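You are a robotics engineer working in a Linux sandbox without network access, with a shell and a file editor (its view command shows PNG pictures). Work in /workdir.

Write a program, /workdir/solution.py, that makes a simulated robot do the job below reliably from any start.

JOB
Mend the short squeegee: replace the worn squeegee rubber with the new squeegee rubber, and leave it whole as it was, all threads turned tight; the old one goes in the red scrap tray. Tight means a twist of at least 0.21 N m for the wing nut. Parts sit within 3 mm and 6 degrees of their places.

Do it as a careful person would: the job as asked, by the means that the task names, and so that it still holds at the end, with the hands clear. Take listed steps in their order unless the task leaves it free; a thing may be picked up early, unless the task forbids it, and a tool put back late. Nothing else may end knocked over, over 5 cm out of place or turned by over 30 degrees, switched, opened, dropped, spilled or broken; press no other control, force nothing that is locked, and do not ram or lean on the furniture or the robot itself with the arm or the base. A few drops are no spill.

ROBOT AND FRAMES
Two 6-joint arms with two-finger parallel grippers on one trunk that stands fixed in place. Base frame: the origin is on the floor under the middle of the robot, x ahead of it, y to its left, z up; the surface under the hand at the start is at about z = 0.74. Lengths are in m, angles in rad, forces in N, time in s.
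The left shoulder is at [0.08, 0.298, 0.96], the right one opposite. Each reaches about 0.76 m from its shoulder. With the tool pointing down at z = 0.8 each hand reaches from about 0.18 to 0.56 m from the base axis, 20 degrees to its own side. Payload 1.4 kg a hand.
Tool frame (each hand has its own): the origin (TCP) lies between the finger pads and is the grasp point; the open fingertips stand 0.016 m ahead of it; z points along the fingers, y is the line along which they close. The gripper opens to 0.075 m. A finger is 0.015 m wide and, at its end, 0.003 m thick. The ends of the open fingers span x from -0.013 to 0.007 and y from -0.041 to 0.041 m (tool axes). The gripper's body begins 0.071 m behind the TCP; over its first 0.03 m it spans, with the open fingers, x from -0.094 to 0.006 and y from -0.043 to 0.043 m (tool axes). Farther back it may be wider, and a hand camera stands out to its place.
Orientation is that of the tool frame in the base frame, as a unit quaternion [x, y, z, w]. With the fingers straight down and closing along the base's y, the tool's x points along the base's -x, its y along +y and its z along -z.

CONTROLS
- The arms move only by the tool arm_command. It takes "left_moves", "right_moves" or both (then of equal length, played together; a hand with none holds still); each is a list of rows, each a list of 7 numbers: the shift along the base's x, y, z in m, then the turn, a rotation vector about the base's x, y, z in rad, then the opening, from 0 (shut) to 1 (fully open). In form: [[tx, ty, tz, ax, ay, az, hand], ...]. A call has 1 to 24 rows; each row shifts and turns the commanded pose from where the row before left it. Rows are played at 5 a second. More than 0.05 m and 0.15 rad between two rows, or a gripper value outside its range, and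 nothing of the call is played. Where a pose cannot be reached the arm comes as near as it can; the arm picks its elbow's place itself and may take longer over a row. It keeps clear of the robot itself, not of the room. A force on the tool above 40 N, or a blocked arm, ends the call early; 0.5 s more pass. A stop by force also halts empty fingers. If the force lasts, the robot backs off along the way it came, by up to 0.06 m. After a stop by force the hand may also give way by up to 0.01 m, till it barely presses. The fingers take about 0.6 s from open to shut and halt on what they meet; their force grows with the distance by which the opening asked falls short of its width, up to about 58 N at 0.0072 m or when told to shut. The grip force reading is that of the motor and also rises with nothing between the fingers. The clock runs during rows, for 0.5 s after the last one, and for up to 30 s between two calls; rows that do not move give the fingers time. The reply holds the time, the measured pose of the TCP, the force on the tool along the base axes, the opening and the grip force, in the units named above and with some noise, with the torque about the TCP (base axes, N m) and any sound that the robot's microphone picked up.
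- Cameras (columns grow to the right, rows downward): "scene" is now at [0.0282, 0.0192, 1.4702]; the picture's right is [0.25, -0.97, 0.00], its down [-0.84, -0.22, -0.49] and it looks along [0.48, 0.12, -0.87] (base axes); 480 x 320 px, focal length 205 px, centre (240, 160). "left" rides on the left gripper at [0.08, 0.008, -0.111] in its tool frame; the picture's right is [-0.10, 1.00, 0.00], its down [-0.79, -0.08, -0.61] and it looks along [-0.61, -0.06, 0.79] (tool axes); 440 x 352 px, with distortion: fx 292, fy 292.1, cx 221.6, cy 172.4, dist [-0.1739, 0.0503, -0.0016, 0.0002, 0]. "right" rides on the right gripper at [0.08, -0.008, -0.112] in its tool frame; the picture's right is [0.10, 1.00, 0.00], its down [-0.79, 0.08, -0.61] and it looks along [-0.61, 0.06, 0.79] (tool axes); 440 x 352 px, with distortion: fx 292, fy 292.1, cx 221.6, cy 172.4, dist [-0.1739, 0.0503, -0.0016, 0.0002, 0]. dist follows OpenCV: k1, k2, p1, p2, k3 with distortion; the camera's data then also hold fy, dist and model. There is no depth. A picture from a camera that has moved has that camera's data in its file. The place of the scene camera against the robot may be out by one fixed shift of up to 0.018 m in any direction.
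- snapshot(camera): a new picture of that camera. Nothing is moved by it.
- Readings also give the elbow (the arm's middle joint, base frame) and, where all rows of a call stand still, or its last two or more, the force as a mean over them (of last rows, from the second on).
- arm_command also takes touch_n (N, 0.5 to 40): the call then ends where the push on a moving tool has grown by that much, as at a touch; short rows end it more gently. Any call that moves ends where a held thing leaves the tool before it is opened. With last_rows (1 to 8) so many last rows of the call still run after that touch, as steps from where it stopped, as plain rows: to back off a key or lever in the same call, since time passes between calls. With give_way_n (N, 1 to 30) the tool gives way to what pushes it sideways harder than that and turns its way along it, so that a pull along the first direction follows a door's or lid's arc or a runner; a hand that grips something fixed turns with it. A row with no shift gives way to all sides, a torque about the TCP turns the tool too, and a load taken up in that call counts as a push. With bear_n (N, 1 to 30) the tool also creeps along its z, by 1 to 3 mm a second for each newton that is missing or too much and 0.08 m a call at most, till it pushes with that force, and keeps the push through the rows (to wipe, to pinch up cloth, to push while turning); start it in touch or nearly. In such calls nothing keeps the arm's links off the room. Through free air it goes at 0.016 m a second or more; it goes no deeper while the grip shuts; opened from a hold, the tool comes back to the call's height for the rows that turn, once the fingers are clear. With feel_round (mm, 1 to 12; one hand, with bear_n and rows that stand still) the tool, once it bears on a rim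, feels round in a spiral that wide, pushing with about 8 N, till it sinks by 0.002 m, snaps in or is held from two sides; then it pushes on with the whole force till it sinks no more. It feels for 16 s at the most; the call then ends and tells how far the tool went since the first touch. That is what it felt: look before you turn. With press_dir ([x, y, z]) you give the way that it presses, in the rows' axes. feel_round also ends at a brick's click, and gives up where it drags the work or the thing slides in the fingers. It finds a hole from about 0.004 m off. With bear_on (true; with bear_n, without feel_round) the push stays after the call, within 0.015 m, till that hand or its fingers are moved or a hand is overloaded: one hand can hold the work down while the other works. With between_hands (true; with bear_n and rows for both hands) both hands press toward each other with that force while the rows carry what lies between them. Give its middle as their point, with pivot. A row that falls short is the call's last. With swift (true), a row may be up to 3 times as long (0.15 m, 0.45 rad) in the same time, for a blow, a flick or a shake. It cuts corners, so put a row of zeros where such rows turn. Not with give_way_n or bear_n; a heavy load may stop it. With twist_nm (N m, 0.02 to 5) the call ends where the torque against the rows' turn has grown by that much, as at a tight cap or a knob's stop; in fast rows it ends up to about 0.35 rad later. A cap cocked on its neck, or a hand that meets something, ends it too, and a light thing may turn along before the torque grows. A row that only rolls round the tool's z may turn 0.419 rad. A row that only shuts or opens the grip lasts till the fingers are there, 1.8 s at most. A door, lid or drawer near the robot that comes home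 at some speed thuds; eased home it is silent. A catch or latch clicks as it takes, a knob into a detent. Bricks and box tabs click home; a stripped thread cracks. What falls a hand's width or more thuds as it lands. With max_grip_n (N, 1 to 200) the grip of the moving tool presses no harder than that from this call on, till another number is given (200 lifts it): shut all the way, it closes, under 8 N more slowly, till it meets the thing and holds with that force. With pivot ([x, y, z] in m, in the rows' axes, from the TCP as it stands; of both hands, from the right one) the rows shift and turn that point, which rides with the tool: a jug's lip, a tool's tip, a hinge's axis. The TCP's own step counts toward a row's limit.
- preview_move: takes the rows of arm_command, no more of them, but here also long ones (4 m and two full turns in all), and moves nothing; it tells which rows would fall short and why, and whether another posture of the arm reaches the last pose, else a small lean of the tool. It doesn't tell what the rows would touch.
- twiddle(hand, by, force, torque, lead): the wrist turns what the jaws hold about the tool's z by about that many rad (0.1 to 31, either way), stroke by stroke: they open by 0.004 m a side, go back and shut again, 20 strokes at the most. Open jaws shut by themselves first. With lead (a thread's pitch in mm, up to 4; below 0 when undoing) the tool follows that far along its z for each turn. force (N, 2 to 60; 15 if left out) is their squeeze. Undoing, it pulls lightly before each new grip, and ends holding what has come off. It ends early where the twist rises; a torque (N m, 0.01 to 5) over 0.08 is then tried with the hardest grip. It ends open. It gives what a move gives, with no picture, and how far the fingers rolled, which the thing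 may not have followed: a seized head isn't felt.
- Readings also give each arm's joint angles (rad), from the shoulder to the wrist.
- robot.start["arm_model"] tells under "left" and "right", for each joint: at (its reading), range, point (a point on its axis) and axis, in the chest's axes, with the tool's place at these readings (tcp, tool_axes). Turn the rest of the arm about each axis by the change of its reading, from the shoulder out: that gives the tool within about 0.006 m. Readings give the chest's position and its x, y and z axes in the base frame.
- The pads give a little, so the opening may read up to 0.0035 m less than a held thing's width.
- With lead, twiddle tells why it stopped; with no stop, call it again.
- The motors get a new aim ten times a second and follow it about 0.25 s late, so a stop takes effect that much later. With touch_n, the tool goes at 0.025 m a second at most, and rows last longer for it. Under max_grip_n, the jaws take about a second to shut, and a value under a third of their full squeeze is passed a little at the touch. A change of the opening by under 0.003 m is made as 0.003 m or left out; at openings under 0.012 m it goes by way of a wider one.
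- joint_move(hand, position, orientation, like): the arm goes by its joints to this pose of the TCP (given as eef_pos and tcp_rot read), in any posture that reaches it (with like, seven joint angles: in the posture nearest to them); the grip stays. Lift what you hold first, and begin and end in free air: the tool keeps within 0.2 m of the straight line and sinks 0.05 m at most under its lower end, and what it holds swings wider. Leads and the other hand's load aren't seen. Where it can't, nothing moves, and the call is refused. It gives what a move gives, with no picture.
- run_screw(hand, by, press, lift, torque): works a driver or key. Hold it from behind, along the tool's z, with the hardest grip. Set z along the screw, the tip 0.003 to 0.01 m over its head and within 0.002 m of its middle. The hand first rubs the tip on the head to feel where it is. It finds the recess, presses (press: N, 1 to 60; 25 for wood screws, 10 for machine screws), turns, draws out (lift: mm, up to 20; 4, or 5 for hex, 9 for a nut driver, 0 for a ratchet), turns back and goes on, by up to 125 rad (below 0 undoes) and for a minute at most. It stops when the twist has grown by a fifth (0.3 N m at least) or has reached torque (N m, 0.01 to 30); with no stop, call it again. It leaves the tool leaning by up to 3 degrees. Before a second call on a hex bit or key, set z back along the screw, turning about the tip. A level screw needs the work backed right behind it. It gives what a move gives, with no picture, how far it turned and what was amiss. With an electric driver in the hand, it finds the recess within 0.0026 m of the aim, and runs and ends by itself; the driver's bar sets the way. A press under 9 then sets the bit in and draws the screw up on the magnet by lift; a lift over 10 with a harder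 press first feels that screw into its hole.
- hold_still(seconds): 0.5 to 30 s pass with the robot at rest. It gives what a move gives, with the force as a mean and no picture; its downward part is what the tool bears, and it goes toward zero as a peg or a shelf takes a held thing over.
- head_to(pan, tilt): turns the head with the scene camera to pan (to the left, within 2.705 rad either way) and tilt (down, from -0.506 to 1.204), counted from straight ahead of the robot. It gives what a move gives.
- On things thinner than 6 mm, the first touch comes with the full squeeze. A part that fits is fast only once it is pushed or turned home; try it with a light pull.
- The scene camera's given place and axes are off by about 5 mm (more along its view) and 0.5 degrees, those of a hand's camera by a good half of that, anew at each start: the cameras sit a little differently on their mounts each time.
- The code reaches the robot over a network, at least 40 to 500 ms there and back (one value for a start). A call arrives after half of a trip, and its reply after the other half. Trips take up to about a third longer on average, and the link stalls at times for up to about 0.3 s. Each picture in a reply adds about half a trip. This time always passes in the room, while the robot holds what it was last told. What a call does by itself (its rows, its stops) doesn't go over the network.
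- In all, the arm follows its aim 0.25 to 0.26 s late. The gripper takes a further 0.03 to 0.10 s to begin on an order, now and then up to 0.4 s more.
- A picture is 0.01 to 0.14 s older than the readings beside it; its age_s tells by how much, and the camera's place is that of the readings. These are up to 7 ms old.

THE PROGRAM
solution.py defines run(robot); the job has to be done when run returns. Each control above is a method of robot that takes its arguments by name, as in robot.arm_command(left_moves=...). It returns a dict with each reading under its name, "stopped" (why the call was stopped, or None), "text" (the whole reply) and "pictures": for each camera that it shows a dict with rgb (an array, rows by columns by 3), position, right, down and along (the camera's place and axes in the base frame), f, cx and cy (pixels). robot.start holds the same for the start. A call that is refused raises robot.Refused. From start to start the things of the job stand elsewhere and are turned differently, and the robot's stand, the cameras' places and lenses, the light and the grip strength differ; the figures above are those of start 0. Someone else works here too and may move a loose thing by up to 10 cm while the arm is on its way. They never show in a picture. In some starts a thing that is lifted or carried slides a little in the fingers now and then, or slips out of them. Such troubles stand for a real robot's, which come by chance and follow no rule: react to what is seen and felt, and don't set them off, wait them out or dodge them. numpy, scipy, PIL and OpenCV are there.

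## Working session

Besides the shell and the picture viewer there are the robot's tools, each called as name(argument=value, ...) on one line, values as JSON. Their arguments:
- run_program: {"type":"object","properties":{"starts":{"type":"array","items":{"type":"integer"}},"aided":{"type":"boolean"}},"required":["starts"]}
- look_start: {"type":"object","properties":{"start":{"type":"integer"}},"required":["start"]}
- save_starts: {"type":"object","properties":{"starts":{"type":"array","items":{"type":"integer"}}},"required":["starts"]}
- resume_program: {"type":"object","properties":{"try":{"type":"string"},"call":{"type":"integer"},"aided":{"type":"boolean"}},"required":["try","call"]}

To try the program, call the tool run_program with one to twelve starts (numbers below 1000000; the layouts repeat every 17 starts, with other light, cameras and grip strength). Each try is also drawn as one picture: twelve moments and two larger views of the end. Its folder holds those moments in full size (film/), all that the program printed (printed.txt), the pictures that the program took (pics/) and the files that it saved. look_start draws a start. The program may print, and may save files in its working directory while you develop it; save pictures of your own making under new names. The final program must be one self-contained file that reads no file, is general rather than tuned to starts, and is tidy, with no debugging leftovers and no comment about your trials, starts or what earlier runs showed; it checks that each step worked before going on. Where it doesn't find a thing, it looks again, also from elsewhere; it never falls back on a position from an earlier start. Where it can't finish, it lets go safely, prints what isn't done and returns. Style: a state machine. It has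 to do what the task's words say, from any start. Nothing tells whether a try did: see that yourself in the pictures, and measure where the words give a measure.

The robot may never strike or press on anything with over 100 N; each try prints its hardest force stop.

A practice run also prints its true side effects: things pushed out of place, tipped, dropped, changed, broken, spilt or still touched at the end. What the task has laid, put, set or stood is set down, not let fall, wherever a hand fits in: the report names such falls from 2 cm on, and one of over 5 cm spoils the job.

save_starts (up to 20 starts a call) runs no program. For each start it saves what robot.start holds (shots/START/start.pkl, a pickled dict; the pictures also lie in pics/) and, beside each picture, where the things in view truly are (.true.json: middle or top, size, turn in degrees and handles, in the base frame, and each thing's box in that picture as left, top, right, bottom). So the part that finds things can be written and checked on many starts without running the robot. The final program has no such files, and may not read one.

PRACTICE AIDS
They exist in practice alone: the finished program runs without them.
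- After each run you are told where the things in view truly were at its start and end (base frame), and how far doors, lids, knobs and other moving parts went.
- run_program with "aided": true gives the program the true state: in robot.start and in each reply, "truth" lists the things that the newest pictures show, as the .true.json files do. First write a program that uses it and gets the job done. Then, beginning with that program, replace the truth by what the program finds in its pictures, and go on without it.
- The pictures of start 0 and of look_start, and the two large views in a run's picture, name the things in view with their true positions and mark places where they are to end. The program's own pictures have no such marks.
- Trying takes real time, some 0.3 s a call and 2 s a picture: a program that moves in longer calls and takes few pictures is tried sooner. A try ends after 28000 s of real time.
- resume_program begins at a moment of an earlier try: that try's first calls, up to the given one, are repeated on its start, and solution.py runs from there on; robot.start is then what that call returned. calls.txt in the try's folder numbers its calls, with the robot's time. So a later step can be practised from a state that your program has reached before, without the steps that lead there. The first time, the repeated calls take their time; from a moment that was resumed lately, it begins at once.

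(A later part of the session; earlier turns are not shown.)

```bash
cd /workdir; grep END runs/019*/dev.txt; cut -c1-220 runs/019_start1/dev.txt | head -50
```

```text
runs/019_start1/dev.txt:[144] === END given_up clock 220.0 pics 30 real 255 {('unscrew_nut', 1): 6}
runs/019_start3/dev.txt:[774] === END done clock 1138.4 pics 132 real 1361 {}
runs/019_start5/dev.txt:[715] === END done clock 1231.9 pics 119 real 1463 {}
runs/019_start9/dev.txt:[385] === END given_up clock 576.8 pics 51 real 635 {('unscrew_nut', 1): 1, ('unscrew_nut', -1): 6}
[0] === STATE survey_bench 1 clock 0 pics 0 real 0
[1] head camera: squeegee at [0.34 0.06], fit 0.72
[3] hand camera: squeegee at [0.01 0.01], fit 0.61
[7] bar: off by [12.3 -0.5] mm, 0.05 degrees, scale 1.41 %, share 0.75
[34] bar: off by [-0.6 -0.3] mm, -0.05 degrees, scale -0.08 %, share 0.76
[34] new rubber [ 26.  236.3   8.1] 0.1257704966786525
[34] scrap tray [  19. -242.    0.] 1.264270485881748e-13
[34] === STATE unscrew_nut 1 clock 42.6 pics 17 real 61
[37]    look r  [ 0.39 44.15 48.41] miss [-0.39  0.85 -1.91  0.98  0.49 -0.28] F [-2.6 -2.5  1.3] w 0.0429 [('wing nut', [355, 105, 781], -90, 0), ('wing nut', [355, 15, 781], -90, 0)]
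[41]    look r  [-2.09 47.18 41.15] miss [ 2.09 -2.18  5.35 -0.13 -1.15 -1.87] F [ 4.14  6.25 -1.81] w 0.0429 [('wing nut', [355, 105, 781], -90, 0), ('wing nut', [355, 15, 781], -90, 0)]
[41] nut 1: [ 0.13 45.05 22.92] 90 fit 0.46 drag [0.13 0.17 0.18]
[44]    look r  [ 1.9  42.61 37.25] miss [-1.77  2.44 -0.75  0.95  0.14 -0.1 ] F [0.7 1.8 1.4] w 0.0429 [('wing nut', [355, 105, 781], -90, 0), ('wing nut', [355, 15, 781], -90, 0)]
[48] stroke 0 [0.1 1.9 1.8] [-0.6 -0.5  0.2] 3 w 0.0118 F [-0.7 -0.6 -0.6] tw -0.08
[54] stroke 1 [ 2.1 -2.7  2.6] [0.2 1.7 0.7] 2 w 0.0118 F [-1.7 -4.  -4.5] tw -0.09
[58] stroke 2 [1.2 1.2 0.6] [1.2 1.2 0.6] 0 w 0.0115 F [ 4.9  7.7 -1.4] tw -0.11
[62] stroke 3 [ 0.3  0.6 -0. ] [ 0.3  0.6 -0. ] 0 w 0.0112 F [5.7 6.9 0.8] tw -0.12
[66] stroke 4 [-0.4 -0.7 -0. ] [-0.4 -0.7 -0. ] 0 w 0.0112 F [ 6.1  9.1 -1.6] tw -0.10
[70] stroke 5 [-0.3  1.4  0.6] [-0.3  1.4  0.6] 0 w 0.0112 F [3.4 5.8 2.4] tw -0.11
[74] stroke 6 [1.8 0.6 0.1] [1.8 0.6 0.1] 0 w 0.0115 F [4.4 6.5 1.6] tw -0.08
[78] stroke 7 [ 1.5  0.3 -0.4] [ 1.5  0.3 -0.4] 0 w 0.0112 F [4.2 6.5 0.8] tw -0.11
[82] stroke 8 [ 0.7  0.6 -1.1] [ 0.7  0.6 -1.1] 0 w 0.0115 F [3.9 5.9 0.2] tw -0.10
[86] stroke 9 [ 0.7  0.2 -0.4] [ 0.7  0.2 -0.4] 0 w 0.0115 F [3.3 2.3 0.1] tw -0.12
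[94] stroke 10 [ 3.1 -2.5 -0.6] [-0.3  0.3 -0.7] 3 unscrew the wing nuts: the grip missed the hub of the wing nut
[97] === STATE unscrew_nut 1 clock 157.1 pics 20 real 202
[101]    look r  [ 2.23 48.42 52.96] miss [-2.1  -3.37 -3.38  0.05  0.62  1.29] F [-6.  -8.5 -0.7] w 0.0429 [('wing nut', [387, 115, 793], 107, 4), ('wing nut', [470, 150, 785], 23, 4)]
[105]    look r  [-4.05 49.46 45.71] miss [ 4.18 -4.41  3.86 -0.32 -0.45 -1.31] F [ 1.69  2.95 -1.7 ] w 0.0429 [('wing nut', [387, 115, 793], 107, 4), ('wing nut', [470, 150, 785], 23, 4)]
[105] nut 1: [ 0.93 40.29 29.13] -156 fit 0.10 drag [0.1  0.12 0.13]
[105] unscrew the wing nuts: the wing nut was not seen on its stud
[106] === STATE unscrew_nut 1 clock 169.5 pics 22 real 212
[110]    look r  [ 5.5  42.69 52.78] miss [-5.37  2.36 -3.21 -0.56  0.16  2.66] F [-1.7 -3.  -1.9] w 0.0429 [('wing nut', [387, 115, 793], 107, 4), ('wing nut', [470, 150, 785], 23, 4)]
[114]    look r  [ 1.11 47.03 54.1 ] miss [-0.98 -1.99 -4.52 -0.71 -0.17  0.22] F [ 0.65  1.11 -0.24] w 0.0429 [('wing nut', [387, 115, 793], 107, 4), ('wing nut', [470, 150, 785], 23, 4)]
[114] nut 1: [ 0.63 40.01 30.52] -161 fit 0.13 drag [ 0.02  0.02 -0.01]
[114] unscrew the wing nuts: the wing nut was not seen on its stud
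[115] === STATE unscrew_nut 1 clock 181.2 pics 24 real 222
[119]    look r  [ 4.64 39.51 47.14] miss [-4.51  5.54  2.43 -0.69  0.73  2.45] F [-0.4 -0.5 -3.1] w 0.0429 [('wing nut', [387, 115, 793], 107, 4), ('wing nut', [470, 150, 785], 23, 4)]
[123]    look r  [ 0.93 44.47 49.31] miss [-0.8   0.57  0.27 -0.75 -0.08 -0.08] F [2.6  3.35 0.49] w 0.0429 [('wing nut', [387, 115, 793], 107, 4), ('wing nut', [470, 150, 785], 23, 4)]
[123] nut 1: [ 0.08 39.91 28.82] -156 fit 0.13 drag [0.03 0.03 0.04]
[123] unscrew the wing nuts: the wing nut was not seen on its stud
[124] === STATE unscrew_nut 1 clock 192.9 pics 26 real 232
[128]    look r  [ 2.52 40.36 46.88] miss [-2.39  4.69  2.69 -0.48  0.63  2.34] F [ 0.3 -0.8 -2.3] w 0.0429 [('wing nut', [387, 115, 793], 107, 4), ('wing nut', [470, 150, 785], 23, 4)]
[132]    look r  [-0.53 44.64 52.44] miss [ 0.66  0.41 -2.87 -0.49 -0.09  0.03] F [-4.02 -5.21  0.16] w 0.0429 [('wing nut', [387, 115, 793], 107, 4), ('wing nut', [470, 150, 785], 23, 4)]
[132] nut 1: [ 0.9  48.11 24.36] 114 fit 0.09 drag [0.03 0.03 0.01]
[132] unscrew the wing nuts: the wing nut was not seen on its stud
[133] === STATE unscrew_nut 1 clock 204.5 pics 28 real 242
[137]    look r  [ 4.92 42.39 49.14] miss [-4.79  2.66  0.43 -0.45  0.91  2.12] F [-4.5 -6.7 -0.5] w 0.0429 [('wing nut', [387, 115, 793], 107, 4), ('wing nut', [470, 150, 785], 23, 4)]
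[141]    look r  [-0.51 45.21 49.21] miss [ 0.64 -0.16  0.36 -0.43  0.03  0.17] F [-3.27 -4.35 -0.59] w 0.0429 [('wing nut', [387, 115, 793], 107, 4), ('wing nut', [470, 150, 785], 23, 4)]
[141] nut 1: [ 0.43 39.77 30.12] -160 fit 0.13 drag [0.02 0.03 0.01]
[141] unscrew the wing nuts: the wing nut was not seen on its stud
[142] not done: unscrew the wing nuts; take the wing nuts off; take the clamp bar off; put the worn rubber in the scrap tray; fit the new rubber; put the clamp bar back; put the wing nuts back; tighten the wing nuts; che
[144] === END given_up clock 220.0 pics 30 real 255 {('unscrew_nut', 1): 6}
```

```bash
cd /workdir && cut -c1-220 runs/019_start9/dev.txt | head -120
```

```text
[0] === STATE survey_bench 1 clock 0 pics 0 real 0
[1] head camera: squeegee at [0.49 0.07], fit 0.57
[3] hand camera: squeegee at [-0.01  0.01], fit 0.63
[7] bar: off by [29.4 -9.8] mm, 0.33 degrees, scale 4.40 %, share 0.86
[34] bar: off by [-0.2 -0.3] mm, -0.04 degrees, scale 0.11 %, share 0.79
[34] new rubber [ 26.2 236.    8.2] 0.28509502837480544
[34] scrap tray [  18. -242.    0.] -0.5729577951306968
[34] === STATE unscrew_nut 1 clock 45.2 pics 17 real 60
[38]    look l  [-5.5  41.04 51.83] miss [ 5.5   3.96 -5.33  1.27 -1.04  1.39] F [0.6 0.2 2.9] w 0.0429 [('wing nut', [505, 105, 781], -90, 0), ('wing nut', [505, 15, 781], -90, 0)]
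[42]    look l  [-0.07 43.45 46.22] miss [ 0.07  1.55  0.28 -0.97 -0.4  -0.13] F [ 4.27 -1.88 -0.57] w 0.0429 [('wing nut', [505, 105, 781], -90, 0), ('wing nut', [505, 15, 781], -90, 0)]
[42] nut 1: [-0.08 44.92 23.04] 90 fit 0.46 drag [0.06 0.05 0.05]
[45]    look l  [-1.39 44.56 41.9 ] miss [ 1.31  0.36 -5.4  -1.46 -0.59 -0.14] F [0.3 0.8 1.1] w 0.0429 [('wing nut', [505, 105, 781], -90, 0), ('wing nut', [505, 15, 781], -90, 0)]
[46] stroke 0 [0.6 0.8 0.6] [0.6 0.8 0.6] 0 w 0.0114 F [ 7.6 -2.9  2.2] tw -0.17
[52] stroke 1 [-1.7 -0.1  4.1] [1.3 0.6 1.1] 2 w 0.0112 F [10.1 -4.5 -1.9] tw -0.19
[59] stroke 2 [-1.   0.4 -1.5] [ 1.5 -0.3  1. ] 3 w 0.0114 F [ 5.1 -1.7  2.2] tw -0.20
[64] stroke 3 [ 0.1 -0.   2.7] [-0.   0.1  0.6] 1 w 0.0112 F [-8.3  3.7 -4.9] tw -0.20
[68] stroke 4 [ 1.2 -0.   0.9] [ 1.2 -0.   0.9] 0 w 0.0112 F [-8.6  3.6 -0.5] tw -0.22
[73] stroke 5 [-1.5 -0.  -2.6] [ 1.6 -0.5  0. ] 1 w 0.0114 F [ 8.3 -4.5  2.6] tw -0.22
[77] stroke 6 [-0.9  1.1  0.4] [-0.9  1.1  0.4] 0 w 0.0114 F [ 8.7 -4.5  1.3] tw -0.20
[82] stroke 7 [0.6 0.3 2.2] [ 1.2 -0.   1.2] 1 w 0.0112 F [ 9.7 -4.2  0.5] tw -0.20
[86] stroke 8 [-0.3  0.3 -0.9] [-0.3  0.3 -0.9] 0 w 0.0114 F [ 8.  -3.8  0.1] tw -0.18
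[90] stroke 9 [ 0.9 -1.1  0.1] [ 0.9 -1.1  0.1] 0 w 0.0112 F [ 8.3 -3.6 -0.7] tw -0.20
[96] stroke 10 [-1.5  0.8 -1.8] [ 0.8  0.6 -0.1] 2 w 0.0114 F [ 8.3 -3.1  0.1] tw -0.20
[100] stroke 11 [-0.  -0.9  0.8] [-0.  -0.9  0.8] 0 w 0.0112 F [ 8.8 -3.8  0.4] tw -0.19
[104] stroke 12 [-0.7 -0.1  0.6] [-0.7 -0.1  0.6] 0 w 0.0112 F [ 9.6 -2.2  0. ] tw -0.11
[108] stroke 13 [ 0.5 -0.7  0.7] [ 0.5 -0.7  0.7] 0 STOP stopped in row 11 (left hand): the held thing left the tool; the commanded pose is now the measured one clock: 186.6 left_eef_pos: [0.5045, 0.1193, 0.7995] left_tc
[110] unscrew the wing nuts: the left arm was stopped: stopped in row 11 (left hand): the held thing left the tool; the commanded pose is now the measured one
[112] === STATE unscrew_nut 1 clock 188.9 pics 20 real 222
[116]    look l  [ 1.   43.97 53.17] miss [-1.08  0.95 -2.17 -0.41 -0.34  0.11] F [-1.4  0.9  1.9] w 0.0429 [('wing nut', [505, 104, 787], 142, 0), ('wing nut', [505, 14, 781], -90, 0)]
[120]    look l  [ 2.5  42.22 46.87] miss [-2.57  2.7   4.13 -0.74 -0.01 -0.21] F [ 5.48 -2.37 -0.94] w 0.0429 [('wing nut', [505, 104, 787], 142, 0), ('wing nut', [505, 14, 781], -90, 0)]
[120] nut 1: [-0.04 44.45 29.  ] 141 fit 0.45 drag [0.06 0.05 0.04]
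[123]    look l  [ 0.91 37.6  44.14] miss [-0.94  6.85 -3.14  0.16 -0.64  1.93] F [-0.7 -0.7  2.4] w 0.0429 [('wing nut', [505, 104, 787], 142, 0), ('wing nut', [505, 14, 781], -90, 0)]
[125] stroke 0 [3.2 1.4 5.1] [0.9 0.3 1.2] 1 w 0.0112 F [ 2.  -0.3 -1.8] tw -0.15
[130] stroke 1 [-4.7 -2.3 -0.8] [-0.6 -0.7  1. ] 1 w 0.0112 F [-1.   0.8 -1.6] tw -0.18
[137] stroke 2 [ 0.4 -0.5  2.5] [ 0.6  0.1 -0.5] 3 w 0.0112 F [-7.7  4.   0.4] tw -0.16
[143]    look l  [-2.34 48.27 49.84] miss [ 2.3  -3.83  1.16 -0.22 -1.1  -1.06] F [ 0.3 -0.1  0.5] w 0.0431 [('wing nut', [505, 104, 787], -134, 0), ('wing nut', [505, 14, 781], -90, 0)]
[147]    look l  [ 1.5  45.31 47.64] miss [-1.54 -0.87  3.36 -0.52 -0.37 -0.5 ] F [ 6.09 -2.58 -0.8 ] w 0.0431 [('wing nut', [505, 104, 787], -134, 0), ('wing nut', [505, 14, 781], -90, 0)]
[147] nut 1: [-0.37 44.6  29.23] 46 fit 0.47 drag [0.02 0.03 0.05]
[147] === STATE remove_nut 1 clock 236.7 pics 25 real 276
[150]    look l  [-1.29 38.01 65.39] miss [ 0.92  6.6   3.84  0.6  -0.85  2.  ] F [ 9.3 -4.9 -0.1] w 0.0301 [('wing nut', [505, 104, 787], -134, 0), ('wing nut', [505, 14, 781], -90, 0)]
[152]    look l  [-3.45 43.88 53.22] miss [ 3.28  0.27  1.   -0.05 -1.01  0.51] F [ 8.88 -4.04 -0.31] w 0.0301 [('wing nut', [505, 104, 787], -134, 0), ('wing nut', [505, 14, 781], -90, 0)]
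[154]    look l  [-0.38 43.83 38.85] miss [ 0.24  0.41 -6.62  0.15  0.14  0.01] F [-3.71  1.33  1.16] w 0.0301 [('wing nut', [505, 104, 787], -134, 0), ('wing nut', [505, 14, 781], -90, 0)]
[156]    look l  [ 0.48 44.12 33.98] miss [-0.57  0.43 -1.76  0.2   0.39 -0.06] F [-0.61 -0.2   1.95] w 0.0301 [('wing nut', [505, 104, 787], -134, 0), ('wing nut', [505, 14, 781], -90, 0)]
[158]    look l  [-0.26 44.46 31.65] miss [ 0.18  0.04  0.58  0.12  0.14 -0.73] F [-8.09  3.17  0.91] w 0.0301 [('wing nut', [505, 104, 787], -134, 0), ('wing nut', [505, 14, 781], -90, 0)]
[160]    look l  [ 0.81 44.59 31.32] miss [-0.88 -0.09  0.91 -0.08 -0.03 -0.74] F [-7.07  2.74  1.17] w 0.0117 [('wing nut', [506, 104, 787], -131, 0), ('wing nut', [505, 14, 781], -90, 0)]
[160] take [0.36 0.37 0.   0.   0.   0.  ] 0.3324318228301055
[166]    look l  [-74.78  61.91  32.07] miss [-0.04 -2.01 -4.97 -0.7  -0.01 -0.43] F [-0.1  0.1  2.1] w 0.0117 [('wing nut', [431, 121, 788], 157, 1), ('wing nut', [505, 14, 781], -90, 0)]
[166] follow nut [ 0.2 -0.1 -0.  -0.8 -1.6 -0. ] 0.30 0.31
[174]    look l  [-75.32  61.47  11.82] miss [-0.26 -0.83  2.61 -0.17 -0.02  0.39] F [ 4.1 -1.2 -2.7] w 0.0227 [('wing nut', [430, 120, 758], 156, 0), ('wing nut', [505, 14, 781], -90, 0)]
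[174] === STATE unscrew_nut -1 clock 267.4 pics 33 real 314
[179]    look r  [  1.81 -48.67  46.9 ] miss [-1.81  3.67 -0.4   0.8   0.6   0.6 ] F [ 0.  -0.1  0. ] w 0.0429 [('wing nut', [430, 120, 758], 156, 0), ('wing nut', [505, 14, 781], -90, 0)]
[183]    look r  [ -0.88 -43.5   42.43] miss [ 0.88 -1.5   4.07  0.22 -0.9  -1.01] F [ 0.08  0.52 -1.25] w 0.0429 [('wing nut', [430, 120, 758], 156, 0), ('wing nut', [505, 14, 781], -90, 0)]
[183] nut -1: [  0.47 -46.05  23.4 ] 90 fit 0.44 drag [0.12 0.11 0.08]
[186]    look r  [ -0.09 -51.29  31.18] miss [0.56 5.24 5.32 1.18 0.06 0.85] F [ 8.8  6.4 -1.1] w 0.0429 [('wing nut', [430, 120, 758], 156, 0), ('wing nut', [505, 14, 781], -90, 0)]
[189] stroke 0 [-2.2 -0.9 -3.6] [-1.7 -0.8  1.1] 2 w 0.0112 F [7.2 5.8 1.7] tw -0.25
[196] stroke 1 [-2.1 -5.5 -5.7] [-0.2 -0.  -0.7] 3 w 0.011 F [3.7 1.6 1.1] tw -0.15
[201] stroke 2 [-4.3 -2.2 -4.6] [0.1 0.9 1.1] 1 w 0.0112 F [-0.7  0.3  0.8] tw -0.21
[208] stroke 3 [-1.5 -1.7 -2.6] [-0.7 -1.  -1. ] 3 w 0.0112 F [-8.5 -5.6 -0.6] tw -0.17
[213] stroke 4 [-2.9 -3.7 -2.4] [-1.2  0.1  0.3] 1 w 0.011 F [-0.4  0.1  2.8] tw -0.21
[221] stroke 5 [1.7 1.3 5. ] [3.2 2.5 3.7] 3 w 0.0114 F [-6.9 -5.5  0.7] tw -0.17
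[229] stroke 6 [-1.5 -1.9 -1.1] [1.5 1.8 2. ] 3 w 0.0112 F [0.4 1.2 0.7] tw -0.23
[233] stroke 7 [-0.9 -0.6  0.2] [-0.9 -0.6  0.2] 0 w 0.011 F [5.5 5.1 6.3] tw -0.20
[238] stroke 8 [-1.5 -0.8 -1.5] [-0.5  1.   0.9] 1 w 0.0112 F [6.  6.4 2.6] tw -0.21
[245] stroke 9 [-0.5 -0.7  2.4] [-0.8 -0.  -0.7] 3 unscrew the wing nuts: the grip missed the hub of the wing nut
[248] === STATE unscrew_nut -1 clock 384.2 pics 36 real 447
[252]    look r  [  4.1  -46.4   50.57] miss [-3.63  0.35 -1.08 -0.44  0.57  1.35] F [-8.5 -6.6 -0.2] w 0.0427 [('wing nut', [430, 120, 758], 156, 0), ('wing nut', [505, 15, 786], -44, 0)]
[256]    look r  [ -1.38 -43.34  45.94] miss [ 1.85 -2.7   3.55 -0.56  0.09 -0.96] F [ 7.07  4.6  -0.82] w 0.0427 [('wing nut', [430, 120, 758], 156, 0), ('wing nut', [505, 15, 786], -44, 0)]
[256] nut -1: [  0.   -45.51  27.46] 136 fit 0.44 drag [0.07 0.08 0.08]
[259]    look r  [ -4.7  -45.37  37.31] miss [ 4.7  -0.14  2.15 -0.11 -0.25 -0.74] F [ 3.5  3.1 -0.5] w 0.0427 [('wing nut', [430, 120, 758], 156, 0), ('wing nut', [505, 15, 786], -44, 0)]
[261] stroke 0 [-0.2 -1.5 -2.5] [-1.7 -1.1 -1. ] 1 w 0.0119 F [-9.8 -6.9  1.1] tw -0.19
[265] stroke 1 [-1.  -1.1  0.9] [-1.  -1.1  0.9] 0 w 0.0119 F [-9.8 -5.6 -0.8] tw -0.19
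[271] stroke 2 [-2.6 -1.5  0.7] [0.  1.2 0.2] 2 w 0.0119 F [4.6 4.1 3.1] tw -0.21
[278] stroke 3 [-2.  -2.  -0.2] [1.  1.1 0.4] 3 w 0.0119 F [5.5 4.2 3.1] tw -0.15
[286] stroke 4 [0.4 0.6 2.6] [-2.7 -0.7 -0.9] 3 w 0.0119 F [1.  1.6 0.3] tw -0.19
[294] stroke 5 [-3.7 -1.6 -4.3] [ 0.1 -0.1  1.1] 3 STOP stopped in row 9 (right hand): the held thing left the tool; the commanded pose is now the measured one clock: 456.2 left_eef_pos: [0.2241, 0.3587, 0.9664] left_tcp
[296] unscrew the wing nuts: the right arm was stopped: stopped in row 9 (right hand): the held thing left the tool; the commanded pose is now the measured one
[298] === STATE unscrew_nut -1 clock 458.6 pics 39 real 525
[302]    look r  [  4.33 -44.14  52.4 ] miss [-4.33 -1.37 -1.4  -1.69  1.38  6.06] F [ 3.2  2.1 -0.8] w 0.0429 [('wing nut', [430, 120, 758], 156, 0), ('wing nut', [505, 15, 787], 88, 0)]
[306]    look r  [ -1.14 -40.5   48.36] miss [ 1.14 -5.01  2.64 -1.23  1.4   4.19] F [ 5.61  4.08 -1.44] w 0.0429 [('wing nut', [430, 120, 758], 156, 0), ('wing nut', [505, 15, 787], 88, 0)]
[306] nut -1: [ -0.32 -45.42  29.36] 88 fit 0.50 drag [-0.38 -0.35 -0.37]
[309]    look r  [  1.49 -44.89  45.03] miss [-1.81 -0.53 -3.67 -1.32  1.17  5.7 ] F [0.8 1.2 1.9] w 0.0429 [('wing nut', [430, 120, 758], 156, 0), ('wing nut', [505, 15, 787], 88, 0)]
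[311] stroke 0 [-2.8 -2.   0.9] [-0.5 -1.   0.6] 1 w 0.0117 F [-8.4 -5.   0.6] tw -1.65
[318] stroke 1 [ 1.2 -3.2 -1.5] [-1.4  1.7  0.1] 3 w 0.0114 F [-4.9 -4.5 -2. ] tw -0.56
[326] stroke 2 [-2.2 -1.6 -2.9] [-2.2 -2.2 -2.8] 3 w 0.0114 F [-5.9 -5.3  1.1] tw -0.59
[332]    look r  [ -4.67 -42.78  47.54] miss [ 4.35 -2.64  3.46 -1.36 -1.21 -0.66] F [ 8.6  6.5 -0.2] w 0.0433 [('wing nut', [430, 120, 758], 156, 0), ('wing nut', [506, 15, 788], 108, 4)]
[336]    look r  [ -0.58 -40.3   55.59] miss [ 0.26 -5.12 -4.59 -1.15  0.36 -0.21] F [-8.85 -6.23 -0.18] w 0.0433 [('wing nut', [430, 120, 758], 156, 0), ('wing nut', [506, 15, 788], 108, 4)]
[336] nut -1: [  0.61 -45.68  30.06] 106 fit 0.41 drag [-0.34 -0.36 -0.38]
[339]    look r  [  1.34 -46.89  46.43] miss [-0.74  1.2  -4.37 -0.84 -0.37  1.43] F [1.2 1.7 2.2] w 0.0433 [('wing nut', [430, 120, 758], 156, 0), ('wing nut', [506, 15, 788], 108, 4)]
[340] stroke 0 [ 0.1 -1.6  0.2] [ 0.1 -1.6  0.2] 0 w 0.0117 F [-8.8 -7.3  0.4] tw -0.55
[347] stroke 1 [-2.  -4.2  0. ] [-1.2  0.2 -1.1] 3 w 0.0117 F [-8.9 -6.4 -0.1] tw -0.53
[353] stroke 2 [-2.2 -3.1 -6.9] [-1.1 -1.  -0.4] 2 unscrew the wing nuts: the grip missed the hub of the wing nut
[356] === STATE unscrew_nut -1 clock 538.4 pics 45 real 608
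[360]    look r  [  3.16 -47.43  46.17] miss [-2.55  1.74  4.83 -0.23  0.54  1.17] F [5.5 3.  0.1] w 0.0427 [('wing nut', [430, 120, 758], 156, 0), ('wing nut', [527, 30, 766], -93, 144)]
[364]    look r  [ -0.26 -42.94  49.53] miss [ 0.86 -2.75  1.47 -0.38  0.24 -0.74] F [-3.58 -2.48 -0.32] w 0.0427 [('wing nut', [430, 120, 758], 156, 0), ('wing nut', [527, 30, 766], -93, 144)]
[364] nut -1: [  1.03 -45.39  28.15] 68 fit 0.12 drag [0.06 0.09 0.06]
[364] unscrew the wing nuts: the wing nut was not seen on its stud
[365] === STATE unscrew_nut -1 clock 550.3 pics 47 real 616
[369]    look r  [  3.69 -50.56  46.51] miss [-3.09  4.88  4.49 -0.37  1.17  2.07] F [-3.2 -1.9 -1.7] w 0.0427 [('wing nut', [430, 120, 758], 156, 0), ('wing nut', [527, 30, 766], -93, 144)]
[373]    look r  [  0.1  -46.29  50.19] miss [ 0.51  0.6   0.81 -0.53 -0.1  -0.  ] F [-0.78 -0.57  0.13] w 0.0427 [('wing nut', [430, 120, 758], 156, 0), ('wing nut', [527, 30, 766], -93, 144)]
[373] nut -1: [  0.47 -44.99  27.19] 163 fit 0.14 drag [0.04 0.04 0.04]
[373] unscrew the wing nuts: the wing nut was not seen on its stud
[374] === STATE unscrew_nut -1 clock 561.5 pics 49 real 625
[378]    look r  [  5.54 -49.38  50.87] miss [-4.93  3.7   0.13 -0.37  1.23  2.3 ] F [2.3 1.2 0.8] w 0.0427 [('wing nut', [430, 120, 758], 156, 0), ('wing nut', [527, 30, 766], -93, 144)]
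[382]    look r  [  0.25 -45.49  49.01] miss [ 0.35 -0.2   1.99 -0.57 -0.1  -0.13] F [ 0.95  0.98 -0.11] w 0.0427 [('wing nut', [430, 120, 758], 156, 0), ('wing nut', [527, 30, 766], -93, 144)]
[382] nut -1: [  0.31 -44.53  27.05] 164 fit 0.11 drag [0.02 0.06 0.05]
[382] unscrew the wing nuts: the wing nut was not seen on its stud
[383] not done: unscrew the wing nuts; take the wing nuts off; take the clamp bar off; put the worn rubber in the scrap tray; fit the new rubber; put the clamp bar back; put the wing nuts back; tighten the wing nuts; che
[385] === END given_up clock 576.8 pics 51 real 635 {('unscrew_nut', 1): 1, ('unscrew_nut', -1): 6}
```

```bash
cd /workdir; ls; ls runs | tail -20; wc -l src/*; cat src/a_base.py
```

```text
__pycache__
build.sh
core.py
dev.py
devlib.py
ed.py
kin.py
mont.py
my
pics
runs
shots
solution.py
src
start0
t_ba.py
t_bar.py
t_cal.py
t_fing.py
t_fing2.py
t_kin.py
t_map.py
t_nf.py
t_nut.py
t_reach.py
t_reach2.py
t_reach3.py
t_sl.py
t_slab.py
t_st2.py
t_stud.py
t_tip.py
t_tray.py
t_wide.py
t_z.py
vis.py
zoom.py
005_start4
006_start0
006_start1
007_start0
008_start0
009_start0
010_start0
011_start0
012_start0
013_start0
014_start0
015_start0
016_start0
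016_start9
017_start0
018_start0
019_start1
019_start3
019_start5
019_start9
  128 src/a_base.py
  318 src/b_view.py
  173 src/c_board.py
  237 src/d_arm.py
  192 src/e_cell.py
  241 src/f_parts.py
  488 src/g_job.py
 1777 total
import cv2
import numpy as np
from scipy.optimize import least_squares
from scipy.spatial.transform import Rotation

# Work frame: origin on the board between the two studs, x toward the handle, y along the bar, z up.
BOARD_TOP = 0.749
STUD_Y = 0.045
STUD_TOP = 0.036
HUB_TOP = 0.009
PLATE_TOP = 0.006
BAR_HALF = np.array([0.011, 0.08, 0.004])
RUBBER_HALF = np.array([0.0225, 0.08, 0.0045])
RUBBER_HOLE_X = 0.0115
RUBBER_TOP = PLATE_TOP + 2 * RUBBER_HALF[2]
BAR_TOP = RUBBER_TOP + 2 * BAR_HALF[2]
TRAY_HALF = np.array([0.045, 0.1, 0.012])
TRAY_FLOOR = 0.004
THREAD_START = 0.029
PITCH = 0.001
HOLDER_BOX = (np.array([-0.036, -0.092, 0.0]), np.array([0.068, 0.092, 0.036]))
FULL_OPEN = 0.075
TIP = 0.016
DEG = np.pi / 180
LEAN = 10 * DEG
GRIP_HEIGHT = 0.003
CARRY_HEIGHT = 0.047
SWING_OPEN = 0.043
TIGHT = 0.42
WRIST_STIFFNESS = 9.7
NUT_STIFFNESS = 0.65
TRIM_LIMIT = np.repeat([0.012, 0.08], 3)


class Trouble(Exception):
    """A step did not work."""


# ---------------------------------------------------------------- geometry

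def turn(w):
    return cv2.Rodrigues(np.asarray(w, float))[0]


def turn_of(R):
    return Rotation.from_matrix(R).as_rotvec()


def frame(p=(0, 0, 0), R=np.eye(3)):
    T = np.eye(4)
    T[:3, :3], T[:3, 3] = R, p
    return T


def twist(x):
    return frame(x[:3], turn(x[3:6]))


def flat_frame(x, y, z, yaw):
    return frame((x, y, z), turn((0, 0, yaw)))


def inv(T):
    return frame(-T[:3, :3].T @ T[:3, 3], T[:3, :3].T)


def apply(T, P):
    return np.asarray(P) @ T[:3, :3].T + T[:3, 3]


def gap(A, B):
    """Shift and turn, in the outer axes, that lead from pose B to pose A."""
    return np.r_[A[:3, 3] - B[:3, 3], turn_of(A[:3, :3] @ B[:3, :3].T)]


def nudged(T, d):
    return frame(T[:3, 3] + d[:3], turn(d[3:6]) @ T[:3, :3])


def yaw_of(T):
    return np.arctan2(-T[0, 1], T[1, 1])


def wrap(angle, period=2 * np.pi):
    return (angle + period / 2) % period - period / 2


def tool_frame(pose):
    """A pose is (x, y, z, yaw, lean): the point between the fingertips, and the lean toward the camera."""
    R = turn((0, 0, pose[3])) @ turn((0, -pose[4], 0)) @ np.diag([-1.0, 1.0, -1.0])
    return frame(pose[:3], R)


def pose_of(T, near):
    """The pose of a tool frame, with its yaw taken close to near."""
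    yaw = near + wrap(yaw_of(T) - near)
    return np.r_[T[:3, 3], yaw, np.arctan2(T[:2, 2] @ (np.cos(yaw), np.sin(yaw)), -T[2, 2])]


def tilt_of(T):
    return np.arccos(np.clip(T[2, 2], -1, 1))


def level(T):
    return flat_frame(*T[:3, 3], yaw_of(T))


def apart(A, B):
    """How far two frames are from each other, their turn counted at the distance of a stud."""
    return np.linalg.norm(gap(A, B) * np.repeat([1, STUD_Y], 3))


def unit(v):
    return v / np.linalg.norm(v, axis=-1, keepdims=True)


def disk(r):
    return cv2.getStructuringElement(cv2.MORPH_ELLIPSE, (2 * r + 1, 2 * r + 1))


def ramp(x, lo, hi):
    return np.clip((x - lo) / (hi - lo), 0, 1).astype(np.float32)


def sample(image, uv):
    return cv2.remap(image, uv.astype(np.float32), None, cv2.INTER_LINEAR, borderMode=cv2.BORDER_REPLICATE)
```

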